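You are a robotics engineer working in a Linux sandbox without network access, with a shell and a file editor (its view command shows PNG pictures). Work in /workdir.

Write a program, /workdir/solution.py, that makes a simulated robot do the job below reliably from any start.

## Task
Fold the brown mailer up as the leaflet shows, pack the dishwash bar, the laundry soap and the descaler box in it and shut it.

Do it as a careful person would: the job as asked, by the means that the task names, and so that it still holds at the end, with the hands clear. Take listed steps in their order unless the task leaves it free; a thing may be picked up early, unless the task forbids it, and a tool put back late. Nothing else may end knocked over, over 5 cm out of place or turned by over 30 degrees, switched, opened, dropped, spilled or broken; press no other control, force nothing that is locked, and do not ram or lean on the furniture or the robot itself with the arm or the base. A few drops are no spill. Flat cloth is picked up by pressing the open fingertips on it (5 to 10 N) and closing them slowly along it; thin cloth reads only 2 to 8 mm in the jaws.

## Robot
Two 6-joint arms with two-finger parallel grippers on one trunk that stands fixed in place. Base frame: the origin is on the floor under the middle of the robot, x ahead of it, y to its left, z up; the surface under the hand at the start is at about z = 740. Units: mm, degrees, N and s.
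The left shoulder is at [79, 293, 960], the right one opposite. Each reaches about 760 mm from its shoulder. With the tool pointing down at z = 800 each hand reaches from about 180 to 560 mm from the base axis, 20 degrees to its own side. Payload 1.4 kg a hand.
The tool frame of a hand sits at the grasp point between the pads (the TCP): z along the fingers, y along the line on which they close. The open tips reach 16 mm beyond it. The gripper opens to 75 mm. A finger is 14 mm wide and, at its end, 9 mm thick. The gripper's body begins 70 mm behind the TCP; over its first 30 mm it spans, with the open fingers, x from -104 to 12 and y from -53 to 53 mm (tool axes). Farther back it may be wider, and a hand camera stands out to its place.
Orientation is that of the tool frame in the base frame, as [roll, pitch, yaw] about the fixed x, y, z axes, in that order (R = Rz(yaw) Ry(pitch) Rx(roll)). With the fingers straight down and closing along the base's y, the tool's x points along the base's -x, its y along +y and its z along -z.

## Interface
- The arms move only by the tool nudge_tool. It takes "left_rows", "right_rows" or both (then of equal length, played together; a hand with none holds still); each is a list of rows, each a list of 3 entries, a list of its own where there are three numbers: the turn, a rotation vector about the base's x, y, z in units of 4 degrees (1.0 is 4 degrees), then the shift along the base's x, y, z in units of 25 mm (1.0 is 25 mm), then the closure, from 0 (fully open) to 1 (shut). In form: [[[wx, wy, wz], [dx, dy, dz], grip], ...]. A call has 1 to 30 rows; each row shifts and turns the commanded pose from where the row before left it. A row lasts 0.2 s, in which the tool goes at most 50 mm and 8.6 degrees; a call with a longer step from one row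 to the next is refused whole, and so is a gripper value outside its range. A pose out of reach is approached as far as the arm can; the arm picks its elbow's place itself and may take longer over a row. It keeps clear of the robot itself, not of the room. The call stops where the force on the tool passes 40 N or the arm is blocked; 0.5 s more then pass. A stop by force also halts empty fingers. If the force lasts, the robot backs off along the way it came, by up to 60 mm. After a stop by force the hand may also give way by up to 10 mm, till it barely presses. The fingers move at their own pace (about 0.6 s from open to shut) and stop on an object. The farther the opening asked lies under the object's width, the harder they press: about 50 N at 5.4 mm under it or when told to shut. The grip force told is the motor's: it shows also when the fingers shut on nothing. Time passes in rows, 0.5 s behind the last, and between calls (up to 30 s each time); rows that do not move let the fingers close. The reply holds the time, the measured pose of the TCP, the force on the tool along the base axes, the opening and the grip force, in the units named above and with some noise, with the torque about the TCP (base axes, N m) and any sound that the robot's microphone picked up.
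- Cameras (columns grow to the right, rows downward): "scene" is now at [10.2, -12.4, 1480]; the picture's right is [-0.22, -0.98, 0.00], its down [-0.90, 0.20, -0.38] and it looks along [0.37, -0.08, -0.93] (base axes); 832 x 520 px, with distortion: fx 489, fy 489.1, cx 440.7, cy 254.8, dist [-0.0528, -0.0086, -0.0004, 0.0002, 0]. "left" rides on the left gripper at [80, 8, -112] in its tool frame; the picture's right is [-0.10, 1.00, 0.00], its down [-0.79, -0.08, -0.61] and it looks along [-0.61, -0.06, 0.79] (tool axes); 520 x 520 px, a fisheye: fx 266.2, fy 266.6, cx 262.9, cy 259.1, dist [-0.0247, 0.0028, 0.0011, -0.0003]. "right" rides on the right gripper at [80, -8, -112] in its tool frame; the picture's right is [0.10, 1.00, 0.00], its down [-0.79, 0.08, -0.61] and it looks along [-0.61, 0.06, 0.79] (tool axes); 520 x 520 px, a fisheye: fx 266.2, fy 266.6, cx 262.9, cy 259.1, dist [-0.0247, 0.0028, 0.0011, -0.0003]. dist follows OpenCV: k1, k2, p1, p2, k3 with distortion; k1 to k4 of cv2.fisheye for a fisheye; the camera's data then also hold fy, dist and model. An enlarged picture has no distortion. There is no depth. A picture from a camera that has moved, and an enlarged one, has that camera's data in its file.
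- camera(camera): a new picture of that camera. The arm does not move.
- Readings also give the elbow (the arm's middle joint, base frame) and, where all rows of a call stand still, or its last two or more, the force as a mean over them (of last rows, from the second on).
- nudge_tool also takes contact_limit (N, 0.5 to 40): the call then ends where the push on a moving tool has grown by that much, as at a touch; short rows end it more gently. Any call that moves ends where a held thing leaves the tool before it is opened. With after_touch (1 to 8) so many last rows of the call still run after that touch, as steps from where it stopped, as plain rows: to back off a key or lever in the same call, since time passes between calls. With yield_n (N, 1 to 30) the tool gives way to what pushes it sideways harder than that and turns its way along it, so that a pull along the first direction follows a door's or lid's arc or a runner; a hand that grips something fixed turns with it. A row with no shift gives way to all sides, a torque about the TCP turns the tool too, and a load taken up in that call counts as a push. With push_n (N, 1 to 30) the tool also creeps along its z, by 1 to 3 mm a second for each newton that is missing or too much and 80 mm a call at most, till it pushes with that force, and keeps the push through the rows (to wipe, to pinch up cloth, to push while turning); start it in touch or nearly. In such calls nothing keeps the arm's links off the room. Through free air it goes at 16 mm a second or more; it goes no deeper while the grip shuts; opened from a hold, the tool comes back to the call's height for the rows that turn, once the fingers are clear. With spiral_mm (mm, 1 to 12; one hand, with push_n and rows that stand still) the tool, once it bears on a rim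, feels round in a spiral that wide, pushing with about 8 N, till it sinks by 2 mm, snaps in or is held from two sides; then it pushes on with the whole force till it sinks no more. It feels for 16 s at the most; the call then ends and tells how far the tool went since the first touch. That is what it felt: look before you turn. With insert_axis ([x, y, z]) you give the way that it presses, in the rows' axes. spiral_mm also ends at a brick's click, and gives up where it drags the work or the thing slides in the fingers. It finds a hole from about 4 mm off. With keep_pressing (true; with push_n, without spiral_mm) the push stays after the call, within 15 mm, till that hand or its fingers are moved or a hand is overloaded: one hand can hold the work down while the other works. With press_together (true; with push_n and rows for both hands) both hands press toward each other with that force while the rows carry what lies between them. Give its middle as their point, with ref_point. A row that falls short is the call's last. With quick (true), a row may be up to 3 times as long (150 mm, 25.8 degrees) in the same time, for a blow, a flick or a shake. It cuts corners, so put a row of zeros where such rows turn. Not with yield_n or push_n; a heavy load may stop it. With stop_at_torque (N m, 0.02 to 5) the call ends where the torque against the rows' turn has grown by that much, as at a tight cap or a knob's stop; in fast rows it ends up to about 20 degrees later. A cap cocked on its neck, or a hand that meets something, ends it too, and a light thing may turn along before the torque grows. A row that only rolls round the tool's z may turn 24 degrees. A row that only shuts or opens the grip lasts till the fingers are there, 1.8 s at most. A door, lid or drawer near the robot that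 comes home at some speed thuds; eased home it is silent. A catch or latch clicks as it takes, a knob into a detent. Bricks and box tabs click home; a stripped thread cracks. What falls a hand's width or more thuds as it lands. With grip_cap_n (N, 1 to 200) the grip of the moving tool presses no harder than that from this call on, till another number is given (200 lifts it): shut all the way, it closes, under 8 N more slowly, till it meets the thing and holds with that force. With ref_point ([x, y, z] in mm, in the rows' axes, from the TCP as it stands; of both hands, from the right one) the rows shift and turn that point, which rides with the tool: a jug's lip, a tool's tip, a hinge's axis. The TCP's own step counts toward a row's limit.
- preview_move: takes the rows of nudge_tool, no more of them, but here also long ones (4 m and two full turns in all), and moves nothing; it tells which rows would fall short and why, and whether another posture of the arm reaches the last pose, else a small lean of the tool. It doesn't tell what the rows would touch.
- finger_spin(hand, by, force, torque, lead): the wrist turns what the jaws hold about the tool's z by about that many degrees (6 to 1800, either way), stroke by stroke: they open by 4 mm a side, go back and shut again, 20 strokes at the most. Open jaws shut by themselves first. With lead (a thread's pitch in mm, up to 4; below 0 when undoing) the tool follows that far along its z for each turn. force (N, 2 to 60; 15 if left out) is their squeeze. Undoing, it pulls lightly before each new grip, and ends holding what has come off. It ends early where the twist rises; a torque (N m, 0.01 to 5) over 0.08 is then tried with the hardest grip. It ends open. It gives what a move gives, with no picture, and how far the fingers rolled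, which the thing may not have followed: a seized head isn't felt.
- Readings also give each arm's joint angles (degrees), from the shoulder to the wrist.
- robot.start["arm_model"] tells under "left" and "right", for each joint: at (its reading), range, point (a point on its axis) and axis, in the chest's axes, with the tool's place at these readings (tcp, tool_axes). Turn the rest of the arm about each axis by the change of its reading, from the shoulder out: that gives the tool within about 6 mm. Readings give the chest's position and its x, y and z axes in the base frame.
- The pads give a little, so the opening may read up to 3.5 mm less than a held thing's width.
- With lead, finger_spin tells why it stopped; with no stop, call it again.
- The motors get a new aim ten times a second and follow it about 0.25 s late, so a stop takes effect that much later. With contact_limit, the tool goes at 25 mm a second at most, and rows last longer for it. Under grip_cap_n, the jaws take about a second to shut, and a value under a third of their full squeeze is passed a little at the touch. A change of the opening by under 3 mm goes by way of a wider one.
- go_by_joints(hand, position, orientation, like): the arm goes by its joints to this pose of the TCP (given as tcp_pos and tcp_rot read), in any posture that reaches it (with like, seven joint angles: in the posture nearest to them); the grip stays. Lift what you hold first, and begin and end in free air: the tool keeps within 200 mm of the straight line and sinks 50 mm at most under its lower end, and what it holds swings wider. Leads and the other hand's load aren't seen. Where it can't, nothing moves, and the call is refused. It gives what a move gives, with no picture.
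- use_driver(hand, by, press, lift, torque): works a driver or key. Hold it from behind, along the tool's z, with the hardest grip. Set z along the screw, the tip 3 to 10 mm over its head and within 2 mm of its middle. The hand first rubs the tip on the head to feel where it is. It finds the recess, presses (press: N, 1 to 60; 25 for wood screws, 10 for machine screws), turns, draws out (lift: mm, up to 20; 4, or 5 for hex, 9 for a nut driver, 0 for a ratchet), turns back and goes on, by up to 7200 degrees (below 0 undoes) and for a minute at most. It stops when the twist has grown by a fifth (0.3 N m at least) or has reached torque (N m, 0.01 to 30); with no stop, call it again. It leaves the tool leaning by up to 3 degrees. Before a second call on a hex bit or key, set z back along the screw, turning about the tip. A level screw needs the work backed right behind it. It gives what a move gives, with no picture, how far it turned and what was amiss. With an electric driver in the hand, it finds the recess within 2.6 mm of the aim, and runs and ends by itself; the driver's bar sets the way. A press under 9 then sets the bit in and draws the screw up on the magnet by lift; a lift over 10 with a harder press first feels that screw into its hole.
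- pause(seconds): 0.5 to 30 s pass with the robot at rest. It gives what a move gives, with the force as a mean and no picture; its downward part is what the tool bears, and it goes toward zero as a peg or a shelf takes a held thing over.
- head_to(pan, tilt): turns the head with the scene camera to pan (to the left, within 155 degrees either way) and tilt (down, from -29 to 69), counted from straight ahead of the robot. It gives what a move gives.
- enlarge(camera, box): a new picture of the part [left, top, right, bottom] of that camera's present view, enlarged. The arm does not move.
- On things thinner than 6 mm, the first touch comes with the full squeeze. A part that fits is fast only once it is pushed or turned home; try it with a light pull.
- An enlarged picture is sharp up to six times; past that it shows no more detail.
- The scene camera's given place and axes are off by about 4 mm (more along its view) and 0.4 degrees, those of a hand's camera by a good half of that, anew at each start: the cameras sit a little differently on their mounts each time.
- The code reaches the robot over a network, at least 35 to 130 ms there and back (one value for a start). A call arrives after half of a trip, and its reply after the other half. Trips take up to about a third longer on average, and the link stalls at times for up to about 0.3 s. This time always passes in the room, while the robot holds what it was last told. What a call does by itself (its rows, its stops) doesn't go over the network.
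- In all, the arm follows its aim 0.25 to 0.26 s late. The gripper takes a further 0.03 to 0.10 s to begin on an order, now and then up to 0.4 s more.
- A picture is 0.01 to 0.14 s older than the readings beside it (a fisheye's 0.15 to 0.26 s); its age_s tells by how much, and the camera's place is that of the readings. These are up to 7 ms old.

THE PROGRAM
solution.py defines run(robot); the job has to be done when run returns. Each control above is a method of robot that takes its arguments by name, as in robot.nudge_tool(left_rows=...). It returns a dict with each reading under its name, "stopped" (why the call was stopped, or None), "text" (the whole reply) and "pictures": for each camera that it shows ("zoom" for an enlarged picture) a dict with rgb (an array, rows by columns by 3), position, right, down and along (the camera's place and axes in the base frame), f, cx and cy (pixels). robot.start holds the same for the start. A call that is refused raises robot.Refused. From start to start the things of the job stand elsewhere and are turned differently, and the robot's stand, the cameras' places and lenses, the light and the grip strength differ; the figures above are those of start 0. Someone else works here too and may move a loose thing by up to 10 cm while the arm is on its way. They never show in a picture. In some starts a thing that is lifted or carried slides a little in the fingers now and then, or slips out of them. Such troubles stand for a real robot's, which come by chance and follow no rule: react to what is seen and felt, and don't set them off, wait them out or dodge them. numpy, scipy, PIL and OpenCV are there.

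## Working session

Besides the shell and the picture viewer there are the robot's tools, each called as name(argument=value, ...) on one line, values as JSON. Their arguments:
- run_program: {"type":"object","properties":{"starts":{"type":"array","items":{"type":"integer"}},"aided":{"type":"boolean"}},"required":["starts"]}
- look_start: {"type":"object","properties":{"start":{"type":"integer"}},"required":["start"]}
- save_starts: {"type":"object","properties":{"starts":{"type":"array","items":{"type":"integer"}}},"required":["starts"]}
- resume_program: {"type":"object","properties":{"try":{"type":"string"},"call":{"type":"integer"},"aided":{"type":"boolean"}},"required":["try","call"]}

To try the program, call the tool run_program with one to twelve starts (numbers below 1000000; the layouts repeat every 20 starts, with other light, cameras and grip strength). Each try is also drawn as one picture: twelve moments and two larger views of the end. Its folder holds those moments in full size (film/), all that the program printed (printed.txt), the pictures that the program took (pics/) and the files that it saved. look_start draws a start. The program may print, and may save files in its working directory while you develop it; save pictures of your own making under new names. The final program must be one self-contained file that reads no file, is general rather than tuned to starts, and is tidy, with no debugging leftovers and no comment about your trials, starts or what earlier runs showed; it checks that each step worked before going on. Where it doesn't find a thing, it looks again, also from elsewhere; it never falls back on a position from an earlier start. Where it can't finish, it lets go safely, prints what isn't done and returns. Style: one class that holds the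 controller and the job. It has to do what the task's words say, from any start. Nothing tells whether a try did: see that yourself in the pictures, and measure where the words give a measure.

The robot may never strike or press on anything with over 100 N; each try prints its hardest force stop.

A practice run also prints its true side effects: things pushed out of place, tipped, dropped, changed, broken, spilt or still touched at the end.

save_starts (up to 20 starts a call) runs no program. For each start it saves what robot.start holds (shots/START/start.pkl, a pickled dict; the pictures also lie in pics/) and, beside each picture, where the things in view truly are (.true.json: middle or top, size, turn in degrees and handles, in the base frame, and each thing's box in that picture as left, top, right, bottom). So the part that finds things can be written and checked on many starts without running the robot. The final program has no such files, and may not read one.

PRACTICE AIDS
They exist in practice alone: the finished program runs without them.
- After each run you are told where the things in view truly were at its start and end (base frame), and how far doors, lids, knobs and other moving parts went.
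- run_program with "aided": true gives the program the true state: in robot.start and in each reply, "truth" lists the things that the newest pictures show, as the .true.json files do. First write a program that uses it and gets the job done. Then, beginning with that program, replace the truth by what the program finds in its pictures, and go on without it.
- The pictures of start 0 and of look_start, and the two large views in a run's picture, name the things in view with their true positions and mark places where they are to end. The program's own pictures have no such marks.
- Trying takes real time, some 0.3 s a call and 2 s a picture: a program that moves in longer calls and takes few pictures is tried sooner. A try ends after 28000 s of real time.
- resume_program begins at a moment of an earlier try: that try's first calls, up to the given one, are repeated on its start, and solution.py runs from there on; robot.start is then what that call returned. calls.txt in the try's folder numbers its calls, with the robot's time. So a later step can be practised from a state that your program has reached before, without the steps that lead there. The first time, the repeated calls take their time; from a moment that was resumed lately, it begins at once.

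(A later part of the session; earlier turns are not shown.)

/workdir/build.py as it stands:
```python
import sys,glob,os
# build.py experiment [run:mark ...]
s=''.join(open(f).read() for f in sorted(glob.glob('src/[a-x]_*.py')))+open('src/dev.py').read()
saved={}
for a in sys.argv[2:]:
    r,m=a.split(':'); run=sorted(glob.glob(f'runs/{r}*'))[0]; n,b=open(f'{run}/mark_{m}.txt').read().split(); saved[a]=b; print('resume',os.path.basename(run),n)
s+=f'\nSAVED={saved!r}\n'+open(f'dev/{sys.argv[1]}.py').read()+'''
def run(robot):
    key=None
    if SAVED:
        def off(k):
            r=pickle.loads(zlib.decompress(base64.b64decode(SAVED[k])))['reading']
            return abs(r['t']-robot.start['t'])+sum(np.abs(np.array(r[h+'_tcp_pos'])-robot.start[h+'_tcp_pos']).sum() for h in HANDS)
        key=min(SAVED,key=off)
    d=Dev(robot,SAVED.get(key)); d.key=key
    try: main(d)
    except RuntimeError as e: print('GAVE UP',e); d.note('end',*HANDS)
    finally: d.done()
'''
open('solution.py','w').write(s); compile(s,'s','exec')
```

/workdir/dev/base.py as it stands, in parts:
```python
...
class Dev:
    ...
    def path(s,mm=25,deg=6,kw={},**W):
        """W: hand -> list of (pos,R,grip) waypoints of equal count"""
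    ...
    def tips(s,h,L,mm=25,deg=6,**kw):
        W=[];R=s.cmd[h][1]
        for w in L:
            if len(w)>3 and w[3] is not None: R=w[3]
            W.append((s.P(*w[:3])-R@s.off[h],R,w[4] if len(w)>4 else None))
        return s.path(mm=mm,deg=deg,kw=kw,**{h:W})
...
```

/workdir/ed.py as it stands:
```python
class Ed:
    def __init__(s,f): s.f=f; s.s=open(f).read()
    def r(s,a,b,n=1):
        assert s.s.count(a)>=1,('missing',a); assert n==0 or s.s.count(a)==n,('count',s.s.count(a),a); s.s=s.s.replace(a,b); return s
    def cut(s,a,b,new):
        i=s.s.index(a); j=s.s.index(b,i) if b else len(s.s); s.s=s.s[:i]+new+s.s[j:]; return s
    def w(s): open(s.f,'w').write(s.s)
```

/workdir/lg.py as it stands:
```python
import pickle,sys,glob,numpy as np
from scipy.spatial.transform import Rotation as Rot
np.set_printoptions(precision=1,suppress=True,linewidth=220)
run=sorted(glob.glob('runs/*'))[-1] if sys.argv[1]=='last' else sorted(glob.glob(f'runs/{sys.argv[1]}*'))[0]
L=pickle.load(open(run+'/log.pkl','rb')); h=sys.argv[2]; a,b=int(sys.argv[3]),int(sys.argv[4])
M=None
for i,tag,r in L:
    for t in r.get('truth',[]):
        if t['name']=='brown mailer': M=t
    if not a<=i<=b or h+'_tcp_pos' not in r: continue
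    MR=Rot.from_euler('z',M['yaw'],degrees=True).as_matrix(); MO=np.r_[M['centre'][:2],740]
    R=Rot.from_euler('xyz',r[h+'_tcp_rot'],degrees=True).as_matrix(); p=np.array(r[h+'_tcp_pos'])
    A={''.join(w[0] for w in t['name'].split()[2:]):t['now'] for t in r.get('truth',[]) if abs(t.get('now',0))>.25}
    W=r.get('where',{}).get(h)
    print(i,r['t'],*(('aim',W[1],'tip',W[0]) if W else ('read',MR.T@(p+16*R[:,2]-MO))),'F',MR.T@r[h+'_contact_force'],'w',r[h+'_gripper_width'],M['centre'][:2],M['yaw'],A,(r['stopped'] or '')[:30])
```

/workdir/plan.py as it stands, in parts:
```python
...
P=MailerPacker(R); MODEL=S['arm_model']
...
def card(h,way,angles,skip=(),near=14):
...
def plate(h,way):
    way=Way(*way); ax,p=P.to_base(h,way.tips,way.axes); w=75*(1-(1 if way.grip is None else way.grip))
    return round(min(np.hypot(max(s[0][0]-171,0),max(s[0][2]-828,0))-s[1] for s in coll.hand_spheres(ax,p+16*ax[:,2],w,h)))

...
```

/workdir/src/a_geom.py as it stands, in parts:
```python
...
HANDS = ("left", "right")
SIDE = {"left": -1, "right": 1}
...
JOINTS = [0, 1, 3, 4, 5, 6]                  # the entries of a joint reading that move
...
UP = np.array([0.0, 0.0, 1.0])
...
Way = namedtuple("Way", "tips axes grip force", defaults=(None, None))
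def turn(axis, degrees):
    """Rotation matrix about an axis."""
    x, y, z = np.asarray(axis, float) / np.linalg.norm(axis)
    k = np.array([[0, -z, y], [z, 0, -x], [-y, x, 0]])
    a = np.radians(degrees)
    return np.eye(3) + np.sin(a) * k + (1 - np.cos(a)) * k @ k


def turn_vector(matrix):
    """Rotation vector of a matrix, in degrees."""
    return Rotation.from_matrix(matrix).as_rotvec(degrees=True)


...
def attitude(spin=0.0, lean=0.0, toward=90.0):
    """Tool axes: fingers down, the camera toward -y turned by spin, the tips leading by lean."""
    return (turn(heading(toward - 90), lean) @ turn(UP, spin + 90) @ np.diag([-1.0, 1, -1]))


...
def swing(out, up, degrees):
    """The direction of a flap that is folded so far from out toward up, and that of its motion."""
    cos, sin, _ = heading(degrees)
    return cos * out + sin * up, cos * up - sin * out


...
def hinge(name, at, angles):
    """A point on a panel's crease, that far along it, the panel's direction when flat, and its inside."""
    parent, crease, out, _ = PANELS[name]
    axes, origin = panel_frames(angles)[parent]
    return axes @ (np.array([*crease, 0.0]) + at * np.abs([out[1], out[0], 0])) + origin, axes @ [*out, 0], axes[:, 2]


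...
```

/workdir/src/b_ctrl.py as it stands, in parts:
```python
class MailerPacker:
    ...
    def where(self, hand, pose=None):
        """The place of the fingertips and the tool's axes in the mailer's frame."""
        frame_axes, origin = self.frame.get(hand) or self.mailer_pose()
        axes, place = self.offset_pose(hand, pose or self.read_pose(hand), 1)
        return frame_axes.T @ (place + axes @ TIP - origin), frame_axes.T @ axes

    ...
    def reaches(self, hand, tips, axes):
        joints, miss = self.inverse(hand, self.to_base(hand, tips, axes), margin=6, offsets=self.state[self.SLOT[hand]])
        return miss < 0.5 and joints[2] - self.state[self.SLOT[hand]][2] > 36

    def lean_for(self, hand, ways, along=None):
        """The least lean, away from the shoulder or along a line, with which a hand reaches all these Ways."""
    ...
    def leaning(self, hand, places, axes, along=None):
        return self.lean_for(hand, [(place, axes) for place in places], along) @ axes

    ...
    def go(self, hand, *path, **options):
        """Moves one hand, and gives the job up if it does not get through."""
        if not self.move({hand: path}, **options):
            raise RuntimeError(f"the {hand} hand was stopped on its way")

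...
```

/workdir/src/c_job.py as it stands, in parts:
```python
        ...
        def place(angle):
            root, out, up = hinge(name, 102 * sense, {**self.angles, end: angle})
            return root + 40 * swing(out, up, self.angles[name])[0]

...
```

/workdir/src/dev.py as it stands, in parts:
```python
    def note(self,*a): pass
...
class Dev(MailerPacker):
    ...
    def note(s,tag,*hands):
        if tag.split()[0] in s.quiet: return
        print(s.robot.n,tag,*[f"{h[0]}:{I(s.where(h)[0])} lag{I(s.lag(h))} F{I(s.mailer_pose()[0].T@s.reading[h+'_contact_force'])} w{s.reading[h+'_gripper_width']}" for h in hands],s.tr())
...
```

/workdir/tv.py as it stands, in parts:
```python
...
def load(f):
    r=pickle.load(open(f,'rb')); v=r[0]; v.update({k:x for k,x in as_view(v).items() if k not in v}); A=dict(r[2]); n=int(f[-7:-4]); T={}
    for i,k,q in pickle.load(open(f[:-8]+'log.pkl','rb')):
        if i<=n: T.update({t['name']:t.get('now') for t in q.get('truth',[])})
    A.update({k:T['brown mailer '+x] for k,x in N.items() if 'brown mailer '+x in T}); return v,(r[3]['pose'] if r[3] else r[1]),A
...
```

resume_program(try="064_start14", call=129, aided=true)

```text
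start 14: the program ran to its end; ended at 286 s after 49 calls; force stops 1, the hardest at 50 N; side effects: parcel is still touched; parcel right front ear is still touched; parcel left back ear is still touched; picture: runs/084_start14/film.png
truly, at the start (base frame, mm): brown mailer middle [324.0, -141.0, 741.0], turned -85.0 degrees; dishwash bar middle [511.0, 231.0, 752.0], turned 101.0 degrees; brown mailer inside top [328.0, -141.0, 743.0], turned -85.0 degrees; laundry soap middle [428.0, 210.0, 752.0], turned 104.0 degrees; descaler box middle [346.0, 190.0, 752.0], turned 107.0 degrees; brown mailer left outer wall middle [312.0, -2.0, 741.0], turned to 0.0 degrees (shut 90.0, open 0.0); brown mailer back wall middle [422.0, -132.0, 741.0], turned to -0.0 degrees (shut 90.0, open 0.0); brown mailer front wall middle [227.0, -150.0, 741.0], turned to 0.0 degrees (shut 90.0, open 0.0); brown mailer left wall top middle [309.0, 33.0, 741.0], turned to 0.0 degrees (shut 90.0, open 0.0); brown mailer left back ear middle [409.0, 2.0, 741.0], turned to 0.0 degrees (shut 90.0, open 0.0); brown mailer left front ear middle [216.0, -15.0, 741.0], turned to -0.0 degrees (shut 90.0, open 0.0); bath cleaner card middle [246.0, 574.0, 778.0], turned -90.0 degrees; shelf divider middle [310.0, 397.0, 775.0], turned 0.0 degrees; brown mailer left inner wall middle [306.0, 67.0, 741.0], turned to 0.0 degrees (shut 90.0, open 0.0); shelf divider middle [360.0, 397.0, 775.0], turned 0.0 degrees; brown mailer right outer wall middle [336.0, -280.0, 741.0], turned to 0.0 degrees (shut 90.0, open 0.0)
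truly, at the end (base frame, mm): brown mailer middle [366.0, -155.0, 743.0], turned -100.0 degrees; dishwash bar middle [511.0, 231.0, 752.0], turned 101.0 degrees; brown mailer inside top [370.0, -156.0, 744.0], turned -100.0 degrees; laundry soap middle [428.0, 210.0, 752.0], turned 104.0 degrees; descaler box middle [346.0, 190.0, 752.0], turned 107.0 degrees; brown mailer right front ear middle [256.0, -268.0, 769.0], turned to -27.1 degrees (shut 90.0, open 0.0); brown mailer left front ear middle [340.0, -37.0, 779.0], turned to 78.7 degrees (shut 90.0, open 0.0); brown mailer left outer wall middle [392.0, -18.0, 742.0], turned to 0.9 degrees (shut 90.0, open 0.0); brown mailer left back ear middle [439.0, -51.0, 780.0], turned to 70.6 degrees (shut 90.0, open 0.0); brown mailer front wall middle [292.0, -141.0, 773.0], turned to 72.6 degrees (shut 90.0, open 0.0); brown mailer left wall top middle [398.0, 17.0, 742.0], turned to 0.1 degrees (shut 90.0, open 0.0); brown mailer back wall middle [444.0, -169.0, 772.0], turned to 66.6 degrees (shut 90.0, open 0.0); brown mailer right outer wall middle [341.0, -293.0, 745.0], turned to 0.1 degrees (shut 90.0, open 0.0); brown mailer right wall top middle [335.0, -327.0, 745.0], turned to -0.1 degrees (shut 90.0, open 0.0); brown mailer left inner wall middle [404.0, 50.0, 742.0], turned to 0.0 degrees (shut 90.0, open 0.0); brown mailer right inner wall middle [329.0, -361.0, 746.0], turned to -0.0 degrees (shut 90.0, open 0.0)
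truly, parts that move: brown mailer left outer wall turns from 90 (shut) to 0 (open) degrees: 0 at the start, 0 to 0.9 on the way, 0.9 at the end; brown mailer back wall turns from 90 (shut) to 0 (open) degrees: -0 at the start, -0 to 73 on the way, 66.6 at the end; brown mailer front wall turns from 90 (shut) to 0 (open) degrees: 0 at the start, 0 to 154.5 on the way, 72.6 at the end; brown mailer left wall top turns from 90 (shut) to 0 (open) degrees: 0 at the start, 0 to 0.2 on the way, 0.1 at the end; brown mailer left back ear turns from 90 (shut) to 0 (open) degrees: 0 at the start, -14.5 to 160.5 on the way, 70.6 at the end; brown mailer left front ear turns from 90 (shut) to 0 (open) degrees: -0 at the start, -56.7 to 155.3 on the way, 78.7 at the end; brown mailer left inner wall turns from 90 (shut) to 0 (open) degrees: 0 at the start, 0 to 0 on the way, 0 at the end; brown mailer right outer wall turns from 90 (shut) to 0 (open) degrees: 0 at the start, 0 to 0.6 on the way, 0.1 at the end
133 press 1.6 r:37,14,2 lag-8,17,5 F1,2,18 w0.0 low=0 rbe=-15 lbe=-14 M=(360,-151,-99,0)
137 front l:-66,-22,40 lag4,-14,-2 F-1,-6,3 w33.3 r:38,16,2 lag-7,17,5 F1,4,18 w0.0 l=-71 rbe=-14 fw=121 row=1 M=(365,-152,-101,0)
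138 press 10.2 l:-65,-14,33 lag4,-9,0 F-3,-6,12 w33.0 lfe=-8 fw=139 row=0 rfe=-8
139 fp l:-65,-14,31 lag4,-9,1 F-3,-8,13 w33.0 lfe=-13 fw=141 rfe=-13
140 fp l:-65,-13,31 lag4,-9,2 F-5,-10,14 w33.0 lfe=-18 fw=143 rfe=-18
141 fp l:-65,-12,29 lag4,-9,3 F-6,-9,17 w33.0 lfe=-23 fw=145 rfe=-23
142 fp l:-65,-11,28 lag4,-9,3 F-4,-8,18 w33.0 lfe=-28 fw=147 rfe=-28
143 fp l:-65,-11,27 lag4,-9,4 F-6,-9,20 w32.9 lfe=-33 fw=149 rfe=-33
MARK front 150 t 235.4 lfe=-28 rlw=90 l=-71 rbe=-14 fw=91 bw=73 lbe=-14 rfe=-28 llw=95 M=(362,-153,-102,0)
   STOP 178 stopped in row 5 (right hand): the force on the tool passed its limit at 50 N (the readings are from after the stop); the commanded pose is now the measured one
GAVE UP the right hand was stopped on its way
178 end l:-58,-12,6 lag0,0,0 F0,-1,5 w0.1 r:131,-132,34 lag0,0,0 F2,-1,9 w0.0 lfe=79 low=1 rbe=-11 fw=73 bw=67 lbe=71 rfe=-27 M=(366,-155,-100,1)
```

```bash
cd /workdir; ls runs/084*/pics | tail -8; python3 lg.py 084 right 175 178; python3 lg.py 084 left 155 166; python3 - <<'E'
from PIL import Image
im=Image.open('/workdir/runs/084_start14/film.png'); print(im.size); im.crop((0,600,1280,1000)).save('/workdir/tmp/m.png')
E
```

```text
194_left.json
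194_left.png
202_scene.json
202_scene.png
203_zoom.json
203_zoom.png
210_right.json
210_right.png
175 281.9 read [232.8  -4.  151.6] F [0.  0.  0.4] w 0.0 [366.0, -155.0] -100.0 {'lfe': 78.7, 'lbe': 70.0, 'fw': 82.6, 'bw': 66.7, 'llw': 95.4, 'l': -71.1} 
176 284.4 aim [ 128.5 -115.1  100. ] tip [ 129.1 -115.7  100.3] F [-0.3  1.9  0. ] w 0.0 [366.0, -155.0] -100.0 {'lfe': 78.7, 'lbe': 70.0, 'rfe': -28.0, 'fw': 82.6, 'bw': 66.7} 
178 286.3 aim [ 131.4 -132.3   34.3] tip [ 131.4 -132.3   34.3] F [ 1.7 -1.4  9.3] w 0.0 [366.0, -155.0] -100.0 {'rfe': -27.1, 'lfe': 78.7, 'low': 0.9, 'lbe': 70.6, 'fw': 72.7, 'bw': 66.6} stopped in row 5 (right hand):
155 245.9 read [-226.8   -2.8  152.2] F [ 0.1 -1.2  0.1] w 33.3 [365.0, -153.0] -102.0 {'fw': 90.7, 'bw': 68.1, 'rfe': -28.0, 'rbe': -11.2, 'l': -71.0, 'rlw': 89.9} 
156 248.3 aim [-129.8 -109.5  100. ] tip [-131.4 -110.8   98.9] F [ 1.7  1.8 -0.3] w 0.1 [365.0, -153.0] -102.0 {'lfe': -28.0, 'fw': 90.7, 'bw': 68.0, 'rfe': -28.0, 'rbe': -11.2, 'l': -71.0} 
158 253.8 aim [-67.8 -44.2  30.1] tip [-70.9 -44.2  29.5] F [ 2.8  4.  -0.2] w 0.1 [365.0, -153.0] -102.0 {'lfe': 155.3, 'fw': 81.6, 'bw': 67.8, 'rfe': -28.0, 'rbe': -11.1, 'lbe': -11.1} 
159 255.1 aim [-102.4  -21.2   29.3] tip [-104.4  -23.1   27.9] F [ 2.9  4.2 -2.2] w 0.1 [365.0, -153.0] -102.0 {'lfe': 109.1, 'fw': 83.0, 'bw': 67.8, 'rfe': -28.0, 'lbe': -11.1, 'rbe': -11.1} 
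160 256.2 aim [-104.4  -23.1  100. ] tip [-107.1  -25.    98.3] F [ 1.8  1.5 -1.1] w 0.1 [365.0, -153.0] -102.0 {'lfe': 79.3, 'fw': 82.6, 'bw': 67.8, 'rfe': -28.0, 'rbe': -11.1, 'lbe': -11.1} 
161 257.8 aim [-133.4  122.8  100. ] tip [-133.2  123.6  100.8] F [-2.2 -5.9  0.3] w 0.1 [365.0, -153.0] -102.0 {'llw': 95.4, 'lbe': -11.0, 'fw': 82.6, 'bw': 67.7, 'rfe': -28.0, 'rbe': -11.0, 'l': -71.0} 
163 263.0 aim [-67.3  58.1  40.6] tip [-69.   57.9  40.3] F [-2.2 -1.7  1.8] w 0.1 [365.0, -153.0] -102.0 {'lbe': 160.5, 'bw': 67.6, 'fw': 82.6, 'lfe': 78.7, 'rfe': -28.0, 'llw': 95.4, 'rbe': -10.9, 'l': -71.0} 
164 264.6 aim [-102.3   36.9   45.6] tip [-100.8   38.4   45.6] F [ 0.5 -0.3 -2.1] w 0.1 [365.0, -153.0] -102.0 {'lbe': 113.6, 'lfe': 78.7, 'fw': 82.6, 'bw': 67.5, 'rfe': -28.0, 'rbe': -10.9, 'llw': 95.4} 
165 265.7 aim [-100.8   38.4  100. ] tip [-98.8  39.7  99.4] F [-1.  -0.4 -0.5] w 0.1 [365.0, -153.0] -102.0 {'lbe': 82.4, 'fw': 82.6, 'bw': 67.5, 'rfe': -28.0, 'lfe': 78.7, 'rbe': -10.9, 'llw': 95.4} 
166 266.8 aim [-98.8  39.7 150. ] tip [-97.6  40.7 148.5] F [-0.2 -1.8 -1.8] w 0.1 [365.0, -153.0] -102.0 {'fw': 82.6, 'bw': 67.5, 'rfe': -28.0, 'rbe': -10.9, 'lbe': 81.7, 'llw': 95.4, 'lfe': 78.7} 
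(1280, 1000)
```

```bash
cd /workdir; python3 - <<'E'
from ed import Ed
e=Ed('src/c_job.py')
e.r('low = self.where("left")[0][2] - 5','low = self.where("left")[0][2] - 2.5')
e.r("(-58 * s, -12), attitude(0, 22, 90 - 90 * s)","(-55 * s, -32), attitude(0, 20, 90 - 80 * s)")
e.r('''            tips = root + 44 * direction - (gap + max(0, -20 * axes[:, 2] @ onward)) * onward
            return Way(np.array([*tips[:2], height or tips[2]]), axes, 1.0, force * onward)''','''            tips = root + 42 * direction - (gap + max(0, -20 * axes[:, 2] @ onward)) * onward
            high = np.interp(angle, [-15, 30], [44, tips[2]]) if end == "front" else tips[2]
            return Way(np.array([*tips[:2], height or high]), axes, 1.0, force * onward)''')
e.r('''        axes = self.leaning(hand, [place(75), place(75) + 60 * UP], attitude(0, 2 + 8 * sense), np.array([0, 1, 0]))
''','''        axes = attitude(0, 10)
        ways = [(place(75), axes), (place(75) + 60 * UP, axes), (place(92) - 6 * UP, turn([sense, 0, 0], 20) @ axes)]
        axes = self.lean_for(hand, ways, np.array([0, 1, 0])) @ axes
''').w()
E
python3 build.py x1 064_start14:start && python3 dry.py 30
```

```text
resume 064_start14 129
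dry 064_start14:start
  mark front 222.6
  mark ears 285.4
  mark stood 317.0
  mark held 330.6
  mark rolled 347.8
```

resume_program(try="064_start14", call=129, aided=true)

```text
start 14: the program ran to its end; ended at 354 s after 97 calls; force stops 1, the hardest at 40 N; side effects: parcel is still touched; picture: runs/085_start14/film.png
truly, at the start (base frame, mm): brown mailer middle [324.0, -141.0, 741.0], turned -85.0 degrees; dishwash bar middle [511.0, 231.0, 752.0], turned 101.0 degrees; brown mailer inside top [328.0, -141.0, 743.0], turned -85.0 degrees; laundry soap middle [428.0, 210.0, 752.0], turned 104.0 degrees; descaler box middle [346.0, 190.0, 752.0], turned 107.0 degrees; brown mailer left outer wall middle [312.0, -2.0, 741.0], turned to 0.0 degrees (shut 90.0, open 0.0); brown mailer back wall middle [422.0, -132.0, 741.0], turned to -0.0 degrees (shut 90.0, open 0.0); brown mailer front wall middle [227.0, -150.0, 741.0], turned to 0.0 degrees (shut 90.0, open 0.0); brown mailer left wall top middle [309.0, 33.0, 741.0], turned to 0.0 degrees (shut 90.0, open 0.0); brown mailer left back ear middle [409.0, 2.0, 741.0], turned to 0.0 degrees (shut 90.0, open 0.0); brown mailer left front ear middle [216.0, -15.0, 741.0], turned to -0.0 degrees (shut 90.0, open 0.0); bath cleaner card middle [246.0, 574.0, 778.0], turned -90.0 degrees; shelf divider middle [310.0, 397.0, 775.0], turned 0.0 degrees; brown mailer left inner wall middle [306.0, 67.0, 741.0], turned to 0.0 degrees (shut 90.0, open 0.0); shelf divider middle [360.0, 397.0, 775.0], turned 0.0 degrees; brown mailer right outer wall middle [336.0, -280.0, 741.0], turned to 0.0 degrees (shut 90.0, open 0.0)
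truly, at the end (base frame, mm): brown mailer middle [371.0, -148.0, 741.0], turned -104.0 degrees; dishwash bar middle [511.0, 231.0, 752.0], turned 101.0 degrees; brown mailer inside top [375.0, -149.0, 743.0], turned -104.0 degrees; laundry soap middle [428.0, 210.0, 752.0], turned 104.0 degrees; descaler box middle [346.0, 190.0, 752.0], turned 107.0 degrees; brown mailer right inner wall middle [320.0, -349.0, 753.0], turned to 0.6 degrees (shut 90.0, open 0.0); brown mailer right wall top middle [328.0, -317.0, 743.0], turned to 17.4 degrees (shut 90.0, open 0.0); brown mailer front wall middle [297.0, -129.0, 771.0], turned to 72.5 degrees (shut 90.0, open 0.0); brown mailer left outer wall middle [405.0, -12.0, 742.0], turned to 0.5 degrees (shut 90.0, open 0.0); brown mailer left back ear middle [446.0, -54.0, 780.0], turned to 81.3 degrees (shut 90.0, open 0.0); brown mailer right outer wall middle [336.0, -284.0, 742.0], turned to 0.1 degrees (shut 90.0, open 0.0); brown mailer left front ear middle [331.0, 1.0, 771.0], turned to 1.9 degrees (shut 90.0, open 0.0); brown mailer right front ear middle [269.0, -261.0, 772.0], turned to 9.5 degrees (shut 90.0, open 0.0); brown mailer right back ear middle [392.0, -267.0, 780.0], turned to 80.4 degrees (shut 90.0, open 0.0); brown mailer back wall middle [446.0, -167.0, 771.0], turned to 68.4 degrees (shut 90.0, open 0.0); brown mailer left wall top middle [413.0, 22.0, 742.0], turned to 0.9 degrees (shut 90.0, open 0.0)
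truly, parts that move: brown mailer left outer wall turns from 90 (shut) to 0 (open) degrees: 0 at the start, -1 to 0.8 on the way, 0.5 at the end; brown mailer back wall turns from 90 (shut) to 0 (open) degrees: -0 at the start, -0 to 76 on the way, 68.4 at the end; brown mailer front wall turns from 90 (shut) to 0 (open) degrees: 0 at the start, 0 to 143.4 on the way, 72.5 at the end; brown mailer left wall top turns from 90 (shut) to 0 (open) degrees: 0 at the start, 0 to 1.3 on the way, 0.9 at the end; brown mailer left back ear turns from 90 (shut) to 0 (open) degrees: 0 at the start, -14.5 to 159.7 on the way, 81.3 at the end; brown mailer left front ear turns from 90 (shut) to 0 (open) degrees: -0 at the start, -19.3 to 16.5 on the way, 1.9 at the end; brown mailer left inner wall turns from 90 (shut) to 0 (open) degrees: 0 at the start, 0 to 0.1 on the way, 0.1 at the end; brown mailer right outer wall turns from 90 (shut) to 0 (open) degrees: 0 at the start, -0.2 to 4.5 on the way, 0.1 at the end
133 press 1.6 r:37,14,2 lag-8,17,5 F1,2,18 w0.0 low=0 rbe=-15 lbe=-14 M=(360,-151,-99,0)
   STOP 137 stopped in row 14 (right hand): the force on the tool passed its limit at 40 N (the readings are from after the stop); the commanded pose is now the measured one
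139 front l:-66,-17,42 lag3,-9,0 F0,-6,2 w33.7 r:37,15,1 lag-8,16,4 F1,6,21 w0.0 l=-71 rbe=-14 fw=114 bw=72 M=(371,-152,-104,0)
140 press 13.2 l:-65,-7,34 lag4,-2,4 F-2,-5,10 w33.4 lfe=-6 fw=138 rfe=-6
141 fp l:-65,-5,32 lag4,-2,4 F-4,-8,12 w33.4 lfe=-11 fw=141 rfe=-11
142 fp l:-65,-4,31 lag4,-1,5 F-2,-7,15 w33.4 lfe=-17 fw=143 rfe=-17
MARK front 149 t 235.2 lfe=-7 rlw=90 l=-71 rbe=-15 fw=84 bw=72 lbe=-14 rfe=-7 llw=95 M=(368,-153,-104,0)
  inspect 169 seen/true {'left front ear': (80, 3)}
  inspect 189 seen/true {'left front ear': (80, 2), 'right front ear': (80, 8)}
MARK ears 189 t 308.2 lfe=2 rlw=78 low=1 lwt=1 l=-82 rbe=80 fw=84 bw=68 lbe=81 rwt=1 rfe=8 llw=95 M=(371,-147,-104,0)
  look 208 right 223 0.57 M 365,-152,-104 rw=79 lw=95 b=67 l=-80 lbe=82 rbe=82 f=85 lfe=80 rfe=80 ro=3
  look 215 right FAILED
  look 216 scene 368 0.59 M 368,-152,-104 rw=78 lw=95 b=67 l=-81 lbe=82 rbe=82 f=85 lfe=80 rfe=80 ro=5
  look 217 right 221 0.56 M 365,-151,-104 rw=78 lw=94 b=67 l=-80 lbe=82 rbe=81 f=85 lfe=80 rfe=80 ro=6
  look 224 right FAILED
  look 225 scene 374 0.61 M 368,-152,-104 rw=78 lw=94 b=67 l=-81 lbe=82 rbe=82 f=85 lfe=80 rfe=80 ro=5
  look 226 right FAILED
GAVE UP the mailer is not seen as it should be
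226 end l:-50,-22,3 lag7,8,13 F-3,-1,17 w0.0 r:207,-3,50 lag-1,1,0 F1,-1,1 w74.5 low=0 fw=72 rwt=17 rfe=10 riw=1 M=(371,-148,-104,0)
```

```bash
cd /workdir; python3 lg.py 085 left 156 160; python3 lg.py 085 right 177 180; ls runs/085*/f1[5-8]*.jpg; python3 - <<'E'
import pickle,glob,numpy as np
for n in (157,178):
  for f in glob.glob(f'/workdir/runs/085*/v{n}.pkl')+glob.glob(f'/workdir/runs/085*/v{n-1}.pkl'):
    v,p,A,F,T,M=pickle.load(open(f,'rb')); print(f[-8:],F['found'],round(F['share'],2),F['change'].round(1),{k:(round(a),round(T.get(k,999))) for k,a in F['angles'].items() if 'front' in k})
E
```

```text
157 253.7 aim [-69.5 -48.8  33. ] tip [-120.7  -66.6   51.4] F [-9.2  4.  12.8] w 0.0 [368.0, -153.0] -104.0 {'lfe': 16.5, 'fw': 96.3, 'rfe': -6.6, 'row': 0.9, 'lwt': 1.2, 'bw': 76.0, 'rbe': -14.5, 'lbe': -14.3} 
158 255.2 aim [-102.8  -26.7   34.2] tip [-121.9  -61.    50.2] F [-1.1 -0.2 12.9] w 0.0 [368.0, -153.0] -104.0 {'lfe': 16.3, 'fw': 99.7, 'rfe': -6.6, 'row': 0.8, 'low': -1.0, 'lwt': 1.3, 'bw': 76.0, 'rbe': -14.5, 'lbe': -14.3} 
159 256.2 aim [-121.9  -61.   100. ] tip [-123.2  -65.6   99.5] F [-1.  -1.   0.1] w 0.0 [369.0, -154.0] -105.0 {'fw': 84.4, 'lfe': 2.5, 'row': 0.7, 'rfe': -6.6, 'bw': 75.3, 'rbe': -14.5, 'lwt': 1.0} 
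160 258.0 aim [-130.8  123.8  100. ] tip [-131.4  124.5  101.4] F [-1.6 -5.8 -0.8] w 0.0 [369.0, -154.0] -105.0 {'llw': 95.4, 'fw': 84.2, 'row': 0.7, 'rfe': -6.6, 'lbe': -14.3, 'bw': 75.3, 'rbe': -14.5, 'l': -71.4} 
177 290.3 aim [ 70.1 -48.7  32.9] tip [123.9 -59.9  47.7] F [10.4  3.1 13.8] w 0.0 [371.0, -148.0] -104.0 {'rfe': 26.0, 'fw': 92.8, 'lfe': 1.8, 'low': 0.8, 'lbe': 81.4, 'rwt': 1.2, 'lwt': 1.0, 'bw': 72.2, 'rbe': -14.4} 
178 291.6 aim [102.8 -26.5  33.9] tip [123.7 -60.   46.6] F [ 2.7 -1.6 19.4] w 0.0 [371.0, -148.0] -104.0 {'rfe': 25.8, 'fw': 94.6, 'lfe': 1.8, 'low': 0.8, 'lbe': 81.4, 'rwt': 1.2, 'lwt': 1.0, 'bw': 72.2, 'rbe': -14.4} 
179 292.6 aim [123.7 -60.  100. ] tip [125.1 -58.8 100.1] F [-0.6  0.2 -1.4] w 0.0 [371.0, -148.0] -104.0 {'fw': 84.4, 'rfe': 8.2, 'lfe': 1.8, 'low': 0.8, 'lbe': 81.3, 'lwt': 1.0, 'bw': 72.1, 'row': 0.3, 'rwt': 1.2} 
180 294.1 aim [134.  115.9 100. ] tip [136.1 119.2 101.6] F [ 0.1 -3.4 -0.4] w 0.0 [371.0, -148.0] -104.0 {'rlw': 89.9, 'fw': 84.3, 'lfe': 1.8, 'low': 0.8, 'lbe': 81.3, 'rbe': -14.4, 'lwt': 1.0, 'bw': 72.1, 'l': -71.5, 'row': 0.3} 
runs/085_start14/f156.jpg
runs/085_start14/f161.jpg
runs/085_start14/f169.jpg
runs/085_start14/f176.jpg
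runs/085_start14/f181.jpg
runs/085_start14/f189.jpg
v156.pkl 301 0.78 [-1.3  3.  -1.2  0.1  0.2 -0.3] {'front': (84, 84), 'left front ear': (-5, -7), 'right front ear': (-6, -7)}
```

```bash
cd /workdir; cat plan.py coll.py
```

```text
# offline posture checks in the mailer's frame
import pickle,glob,numpy as np,coll
G={}; exec(''.join(open(f).read() for f in sorted(glob.glob('/workdir/src/[a-x]_*.py'))),G); globals().update({k:v for k,v in G.items() if not k.startswith('__')})
np.set_printoptions(precision=0,suppress=True,linewidth=200)
S=pickle.load(open('/workdir/shots/14/start.pkl','rb'))
class R: start=S
P=MailerPacker(R); MODEL=S['arm_model']
def place(x,y,yaw): P.state[18:]=x,y,yaw
def joints(h,tips,axes): return P.inverse(h,P.to_base(h,tips,axes),margin=0)[0]
def arms(l,r):
    l,r=Way(*l),Way(*r); w=lambda a: 75*(1-(1 if a.grip is None else a.grip))
    return coll.clearance(MODEL,joints('left',l.tips,l.axes),joints('right',r.tips,r.axes),w(l),w(r))
def _fill(n):
    o=np.array(PANELS[n][3],np.float32); lo,hi=o.min(0),o.max(0)
    g=[(x,y,0) for x in np.arange(lo[0],hi[0],5) for y in np.arange(lo[1],hi[1],5) if cv2.pointPolygonTest(o,(float(x),float(y)),False)>=0]
    return np.vstack([np.array(g).reshape(-1,3),RIMS[n][0]])
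FILL={n:_fill(n) for n in PANELS}
def card(h,way,angles,skip=(),near=14):
    way=Way(*way); w=75*(1-(1 if way.grip is None else way.grip)); tips=np.array(way.tips,float)
    Sp=[s for s in coll.hand_spheres(way.axes,tips,w,h) if (tips-s[0])@way.axes[:,2]>near]
    a=np.array([s[0] for s in Sp]); r=np.array([s[1] for s in Sp]); best=(999,)
    for n,(Rr,o) in panel_frames(angles).items():
        if n in skip: continue
        D=np.linalg.norm(a[:,None]-(FILL[n]@Rr.T+o)[None],axis=2).min(1)-r-1.5; i=D.argmin()
        best=min(best,(round(D[i]),Sp[i][2],n))
    return best
def plate(h,way):
    way=Way(*way); ax,p=P.to_base(h,way.tips,way.axes); w=75*(1-(1 if way.grip is None else way.grip))
    return round(min(np.hypot(max(s[0][0]-171,0),max(s[0][2]-828,0))-s[1] for s in coll.hand_spheres(ax,p+16*ax[:,2],w,h)))

def aimj(h,w):
    w=Way(*w); f=None if w.force is None else P.mailer_pose()[0]@w.force
    return P.inverse(h,P.offset_pose(h,P.to_base(h,w.tips,w.axes),-1,f))[0]
def width(w): w=Way(*w); return 75*(1-(1 if w.grip is None else w.grip))
def arms2(l,r): return coll.clearance(MODEL,aimj('left',l),aimj('right',r),width(l),width(r))
import numpy as np
from scipy.spatial.transform import Rotation as Rot
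J=[0,1,3,4,5,6]
def turn(a,d): a=np.array(a,float); return Rot.from_rotvec(a/np.linalg.norm(a)*d,degrees=True).as_matrix()
def chain(model,q):
    R,t=np.eye(3),np.array([0,0,960.]); P=[];A=[]
    for i,a in zip(J,q):
        p,ax=np.array(model['point'][i]),model['axis'][i]; P.append(R@p+t); A.append(R@ax)
        r=turn(ax,a-model['at'][i]); R,t=R@r,t+R@(p-r@p)
    return P,A,R@np.array(model['tool_axes']).T,R@model['tcp']+t
def seg(a,b,r,name,n=None):
    n=n or max(2,int(np.linalg.norm(b-a)/8)+1); return [(a+(b-a)*f,r,name) for f in np.linspace(0,1,n)]
def hand_spheres(R,tip,w,h):
    T=lambda x,y,z: tip+R@np.array([x,y,-z]); S=[]
    S+=seg(T(-46,0,110),T(-46,0,200),29,'cyl')
    b=40+13*w/75
    for x in (-92,-70,-46,-22,0): S+=seg(T(x,-b+13,93),T(x,b-13,93),13,'body')
    sy=8 if h=='left' else -8
    S+=seg(T(84,sy,138),T(84,sy,138),20,'cam',1)+seg(T(-20,0,150),T(70,sy,148),9,'arm')
    for s in(-1,1):
        S+=seg(T(1,s*(w/2+2),3),T(0,s*(w/2+4),28),4,'fin')+seg(T(0,s*(w/2+4),28),T(-4,s*(w/2+12),68),8,'fin')+seg(T(-12,s*(w/2+3),18),T(-88,s*(w/2+12),72),6,'slant')
    return S
def spheres(model,q,w,h):
    P,A,R,p=chain(model,q); tip=p+16*R[:,2]; S=hand_spheres(R,tip,w,h)
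    S+=seg(P[2],P[3],32,'fore')+seg(P[3]-A[3]*15,P[3]+A[3]*15,33,'j4')+seg(P[3],P[4],28,'l4')
    u=(P[4]-P[5]); u=A[4]*np.sign(u@A[4]); S+=seg(P[4]-u*40,P[4]+u*12,31,'j5')
    return np.array([s[0] for s in S]),np.array([s[1] for s in S]),[s[2] for s in S]
def clearance(models,ql,qr,wl,wr):
    a,ra,na=spheres(models['left'],ql,wl,'left'); b,rb,nb=spheres(models['right'],qr,wr,'right')
    D=np.linalg.norm(a[:,None]-b[None],axis=2)-ra[:,None]-rb[None]; i,j=np.unravel_index(D.argmin(),D.shape)
    return round(D.min()),na[i],nb[j]
if __name__=='__main__':
    import pickle,glob
    M=pickle.load(open('shots/14/start.pkl','rb'))['arm_model']
    for f in sorted(glob.glob('runs/*/log.pkl')):
        L=pickle.load(open(f,'rb')); best=(999,)
        for e in L:
            i,r=e[0],e[-1]
            if not isinstance(r,dict) or 'left_joint angles' not in r: continue
            q=[np.array(r[h+'_joint angles'])[J] for h in('left','right')]
            if np.linalg.norm(np.array(r['left_tcp_pos'])-r['right_tcp_pos'])>330: continue
            c=clearance(M,*q,r['left_gripper_width'],r['right_gripper_width'])
            if 'meet the other' in r.get('text',''): print(f[5:16],i,'MEET',c)
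            elif c<best: best=c+(i,)
        if best[0]<25: print(f[5:16],'free',best)
```

```bash
cd /workdir; cat > tmp/c.py <<'E'
import sys; sys.path.insert(0,'/workdir')
from plan import *
print(np.array(MODEL['right']['range'])[JOINTS].tolist())
for pl in ((362,-150,-102),(362,-100,-100),(362,-230,-100),(362,-150,-88)):
  place(*pl); print(pl)
  for h in ('right','left'):
    t=np.array([140*SIDE[h],-108,35.]); row=[]
    for spin in range(-120,151,30):
        ok=[]
        for lean,tw in ((0,0),(15,0),(15,90),(15,180),(15,270),(30,0),(30,90),(30,180),(30,270)):
            ax=attitude(spin,lean,tw)
            if P.reaches(h,t,ax) and P.reaches(h,t+65*UP,ax) and plate(h,(t,ax,1))>30: ok.append('v' if not lean else f"{'EN W S'.replace(' ','')[tw//90]}{lean//15}")
        row.append(f'{spin}:'+''.join(ok))
    print(' ',h,*row)
E
python3 tmp/c.py
```

```text
[[-148.0, 173.0], [-88.0, 118.0], [2.0, 175.0], [-88.0, 88.0], [2.0, 178.0], [-118.0, 118.0]]
(362, -150, -102)
  right -120: -90:S1S2 -60:vE1S1S2 -30:vE1W1S1S2 0:vE1N1W1S1E2W2S2 30:vE1W1S1E2S2 60:vE1W1S1E2S2 90:vE1W1S1E2S2 120:S1S2 150:
  left -120:vE1S1E2 -90:vE1N1W1S1E2 -60:vE1N1W1S1E2N2 -30:vE1N1W1S1E2 0:vE1N1W1S1E2 30:vE1N1W1S1E2 60:vE1N1W1S1E2 90: 120: 150:
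(362, -100, -100)
  right -120: -90:S1S2 -60:vE1W1S1S2 -30:vE1W1S1S2 0:vE1N1W1S1E2W2S2 30:vE1W1S1E2S2 60:vE1W1S1E2S2 90:vE1W1S1E2S2 120:S1S2 150:
  left -120:vE1S1E2 -90:vE1N1W1S1E2W2 -60:vE1N1W1S1E2N2W2 -30:vE1N1W1S1E2W2 0:vE1N1W1S1E2W2 30:vE1N1W1S1E2W2 60:vE1N1W1S1E2S2 90:E2S2 120: 150:
(362, -230, -100)
  right -120:S2 -90:vE1S1E2S2 -60:vE1W1S1S2 -30:vE1W1S1S2 0:vE1N1W1S1E2W2S2 30:vE1W1S1E2S2 60:vE1W1S1E2S2 90:vE1W1S1E2S2 120: 150:
  left -120:vE1E2 -90:vE1N1E2 -60:vE1N1E2N2 -30:vE1N1E2 0:vE1N1E2 30:vE1N1E2 60:vE1N1W1S1E2 90: 120: 150:
(362, -150, -88)
  right -120:vS1 -90:vE1N1W1S1E2W2S2 -60:vE1N1W1S1W2S2 -30:vE1N1W1S1W2S2 0:vE1N1W1S1E2W2S2 30:vE1N1W1S1E2S2 60:vE1N1W1S1E2W2S2 90:vE1N1W1S1E2W2S2 120:S1 150:
  left -120:E1S1E2S2 -90:vE1W1S1E2 -60:vE1N1W1S1 -30:vE1N1W1S1 0:vE1N1W1S1E2S2 30:vE1N1W1S1E2S2 60:E1S1E2S2 90: 120: 150:
```

```bash
cd /workdir; python3 - <<'E'
from ed import Ed
e=Ed('src/c_job.py')
e.r('''            high = np.interp(angle, [-15, 30], [44, tips[2]]) if end == "front" else tips[2]
            return Way(np.array([*tips[:2], height or high]), axes, 1.0, force * onward)''','''            return Way(np.array([*tips[:2], height or tips[2]]), axes, 1.0, force * onward)''')
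e.r("first, gap = min(self.angles.get(name, 0), -10) - 5, 24","first, gap = min(self.angles.get(name, 0), 40) - 5, 24 if end == \"back\" else 38")
e.r("way(first, gap + 8, 0, 100), way(first, gap + 8)","way(first, gap + 5, 0, 100), way(first, gap + 5)")
e.r("self.go(hand, way(first, gap), *(way(angle, 9, 1.5) for angle in np.linspace(first, 155, 13)), step=25); self.note(name, hand)",
"""self.go(hand, way(first, gap), way(first, 15, 1.5), step=25)
        self.follow(hand, [way(angle, 9, 1.5) for angle in np.linspace(first, 155, 13)[1:]], 2); self.note(name, hand)""")
e.w()
Ed('src/b_ctrl.py').r('''    def press(self, hand, force''','''    def follow(self, hand, ways, together=1, step=25, near=9.0):
        """Moves along Ways, so many at a time, and makes up for what the soft joints fall short."""
        extra = np.zeros(3)
        for first in range(0, len(ways), together):
            part = ways[first:first + together]
            for _ in range(3):
                self.go(hand, *(way._replace(tips=way.tips + extra) for way in part), step=step)
                miss = (part[-1].tips - self.where(hand)[0]) * [1, 1, 0]
                extra, part = np.clip(extra + 0.6 * miss, -18, 18), part[-1:]
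                if np.linalg.norm(miss) < near:
                    break
            else:
                raise RuntimeError(f"the {hand} hand is held back")

    def press(self, hand, force''').w()
E
cat > tmp/c.py <<'E'
import sys; sys.path.insert(0,'/workdir')
from plan import *
place(362,-150,-102)
A={'back':70,'lid':-70,'front':84,'left wing':92,'right wing':90}
for h in HANDS:
  s=SIDE[h]; name=f'{h} back ear'
  for spins,along,extra in (([0,-25,-62],95,(0,0)),([0,-25,-62],95,(12,90)),([0,-40,-80],95,(0,0)),([0,-25,-62],101,(0,0))):
    def way(angle,gap=9,lean=np.eye(3)):
        root,out,up=hinge(name,along,A); d,on=swing(out,up,angle); ax=lean@attitude(np.interp(angle,[0,90,152],spins)*s,*extra)
        return Way(root+42*d-(gap+max(0,-20*ax[:,2]@on))*on,ax,1.)
    L=P.lean_for(h,[way(-15,29),way(90),way(165)])
    print(h,spins,along,extra,turn_vector(L),[card(h,way(a,9,L),A,skip=(name,)) for a in (-15,30,60,90,120,155)])
E
python3 tmp/c.py
```

```text
left [0, -25, -62] 95 (0, 0) [ 17. -10.   0.] [(25, 'body', 'left wing'), (40, 'slant', 'back'), (40, 'slant', 'back'), (36, 'slant', 'back'), (31, 'slant', 'back'), (20, 'slant', 'back')]
left [0, -25, -62] 95 (12, 90) [ 9. -5.  0.] [(18, 'body', 'left wing'), (40, 'slant', 'back'), (40, 'slant', 'back'), (37, 'slant', 'back'), (34, 'slant', 'back'), (23, 'slant', 'back')]
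left [0, -40, -80] 95 (0, 0) [ 17. -10.   0.] [(25, 'body', 'left wing'), (41, 'fin', 'left outer'), (41, 'slant', 'back'), (39, 'slant', 'back'), (36, 'slant', 'back'), (24, 'slant', 'back')]
left [0, -25, -62] 101 (0, 0) [ 17. -10.   0.] [(27, 'fin', 'back'), (40, 'slant', 'back'), (40, 'slant', 'back'), (37, 'slant', 'back'), (32, 'slant', 'back'), (20, 'slant', 'back')]
right [0, -25, -62] 95 (0, 0) [0. 0. 0.] [(3, 'body', 'right wing'), (22, 'body', 'right wing'), (28, 'body', 'right wing'), (23, 'slant', 'back'), (20, 'slant', 'back'), (10, 'slant', 'right wing')]
right [0, -25, -62] 95 (12, 90) [0. 0. 0.] [(5, 'body', 'right wing'), (33, 'body', 'right wing'), (35, 'slant', 'back'), (31, 'slant', 'back'), (28, 'slant', 'back'), (19, 'slant', 'back')]
right [0, -40, -80] 95 (0, 0) [0. 0. 0.] [(3, 'body', 'right wing'), (27, 'body', 'right wing'), (35, 'slant', 'back'), (30, 'slant', 'back'), (27, 'slant', 'back'), (19, 'slant', 'back')]
right [0, -25, -62] 101 (0, 0) [0. 0. 0.] [(4, 'body', 'right wing'), (24, 'body', 'right wing'), (31, 'body', 'right wing'), (25, 'slant', 'back'), (22, 'slant', 'back'), (10, 'slant', 'right wing')]
```

```bash
cd /workdir; python3 - <<'E'
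from ed import Ed
e=Ed('src/c_job.py')
e.r("spins = [0, -25 * s, -62 * s] if","spins = [-18 * s, -32 * s, -62 * s] if")
e.r("axes = lean @ attitude(np.interp(angle, [0, 90, 152], spins))","axes = lean @ attitude(np.interp(angle, [0, 90, 152], spins), 7 + 7 * sense, 90 + 35 * s)")
e.w()
E
sed -i 's/for spins,along,extra in .*/for spins,along,extra in (([-18,-32,-62],95,(14,90+35*s)),):/' tmp/c.py; python3 tmp/c.py; python3 build.py x1 085_start14:front && python3 dry.py 30
```

```text
left [-18, -32, -62] 95 (14, 55) [ 4. -3.  0.] [(29, 'fin', 'back'), (40, 'slant', 'left outer'), (41, 'slant', 'back'), (37, 'slant', 'back'), (31, 'slant', 'back'), (19, 'slant', 'back')]
right [-18, -32, -62] 95 (14, 125) [0. 0. 0.] [(27, 'body', 'right wing'), (40, 'fin', 'back'), (40, 'slant', 'back'), (34, 'slant', 'back'), (29, 'slant', 'back'), (16, 'slant', 'back')]
resume 085_start14 149
dry 085_start14:front
  mark ears 311.6
  mark stood 343.2
  mark held 357.0
  mark rolled 374.2
```

resume_program(try="085_start14", call=149, aided=true)

```text
start 14: the program ran to its end; ended at 394 s after 123 calls; force stops 1, the hardest at 40 N; side effects: parcel is still touched; picture: runs/086_start14/film.png
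truly, at the start (base frame, mm): brown mailer middle [324.0, -141.0, 741.0], turned -85.0 degrees; dishwash bar middle [511.0, 231.0, 752.0], turned 101.0 degrees; brown mailer inside top [328.0, -141.0, 743.0], turned -85.0 degrees; laundry soap middle [428.0, 210.0, 752.0], turned 104.0 degrees; descaler box middle [346.0, 190.0, 752.0], turned 107.0 degrees; brown mailer left outer wall middle [312.0, -2.0, 741.0], turned to 0.0 degrees (shut 90.0, open 0.0); brown mailer back wall middle [422.0, -132.0, 741.0], turned to -0.0 degrees (shut 90.0, open 0.0); brown mailer front wall middle [227.0, -150.0, 741.0], turned to 0.0 degrees (shut 90.0, open 0.0); brown mailer left wall top middle [309.0, 33.0, 741.0], turned to 0.0 degrees (shut 90.0, open 0.0); brown mailer left back ear middle [409.0, 2.0, 741.0], turned to 0.0 degrees (shut 90.0, open 0.0); brown mailer left front ear middle [216.0, -15.0, 741.0], turned to -0.0 degrees (shut 90.0, open 0.0); bath cleaner card middle [246.0, 574.0, 778.0], turned -90.0 degrees; shelf divider middle [310.0, 397.0, 775.0], turned 0.0 degrees; brown mailer left inner wall middle [306.0, 67.0, 741.0], turned to 0.0 degrees (shut 90.0, open 0.0); shelf divider middle [360.0, 397.0, 775.0], turned 0.0 degrees; brown mailer right outer wall middle [336.0, -280.0, 741.0], turned to 0.0 degrees (shut 90.0, open 0.0)
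truly, at the end (base frame, mm): brown mailer middle [367.0, -153.0, 741.0], turned -104.0 degrees; dishwash bar middle [511.0, 231.0, 752.0], turned 101.0 degrees; brown mailer inside top [371.0, -154.0, 743.0], turned -104.0 degrees; laundry soap middle [428.0, 210.0, 752.0], turned 104.0 degrees; descaler box middle [346.0, 190.0, 752.0], turned 107.0 degrees; brown mailer left front ear middle [352.0, -33.0, 777.0], turned to 76.6 degrees (shut 90.0, open 0.0); brown mailer front wall middle [297.0, -135.0, 772.0], turned to 78.0 degrees (shut 90.0, open 0.0); brown mailer left outer wall middle [402.0, -17.0, 742.0], turned to 0.0 degrees (shut 90.0, open 0.0); brown mailer left back ear middle [442.0, -58.0, 780.0], turned to 79.8 degrees (shut 90.0, open 0.0); brown mailer right inner wall middle [316.0, -354.0, 752.0], turned to 1.5 degrees (shut 90.0, open 0.0); brown mailer right wall top middle [324.0, -322.0, 742.0], turned to 14.0 degrees (shut 90.0, open 0.0); brown mailer right front ear middle [297.0, -249.0, 777.0], turned to 77.9 degrees (shut 90.0, open 0.0); brown mailer right back ear middle [388.0, -272.0, 780.0], turned to 78.8 degrees (shut 90.0, open 0.0); brown mailer right outer wall middle [333.0, -288.0, 742.0], turned to 0.0 degrees (shut 90.0, open 0.0); brown mailer back wall middle [442.0, -172.0, 771.0], turned to 69.9 degrees (shut 90.0, open 0.0); brown mailer left wall top middle [411.0, 17.0, 742.0], turned to 0.1 degrees (shut 90.0, open 0.0)
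truly, parts that move: brown mailer left outer wall turns from 90 (shut) to 0 (open) degrees: 0 at the start, 0 to 0.7 on the way, 0 at the end; brown mailer back wall turns from 90 (shut) to 0 (open) degrees: -0 at the start, -0 to 91 on the way, 69.9 at the end; brown mailer front wall turns from 90 (shut) to 0 (open) degrees: 0 at the start, 0 to 143.5 on the way, 78 at the end; brown mailer left wall top turns from 90 (shut) to 0 (open) degrees: 0 at the start, 0 to 0.2 on the way, 0.1 at the end; brown mailer left back ear turns from 90 (shut) to 0 (open) degrees: 0 at the start, -14.5 to 156.2 on the way, 79.8 at the end; brown mailer left front ear turns from 90 (shut) to 0 (open) degrees: -0 at the start, -19.5 to 151 on the way, 76.6 at the end; brown mailer left inner wall turns from 90 (shut) to 0 (open) degrees: 0 at the start, 0 to 0 on the way, 0 at the end; brown mailer right outer wall turns from 90 (shut) to 0 (open) degrees: 0 at the start, -0.1 to 13.9 on the way, 0 at the end
MARK ears 213 t 322.8 rfe=78 rbe=79 rlw=90 lfe=77 lbe=80 llw=95 fw=78 bw=70 l=-72 M=(368,-152,-104,0)
  look 267 right 244 0.61 M 362,-156,-104 rw=91 lw=94 b=68 l=-69 lbe=80 rbe=81 f=78 lfe=76 rfe=80 ro=1
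GAVE UP the right outer could not be lifted
272 end l:-52,-17,3 lag5,10,13 F-5,0,18 w0.3 r:186,0,90 lag-1,0,0 F0,0,-2 w74.7 riw=2 rwt=14 M=(367,-153,-104,0)
```

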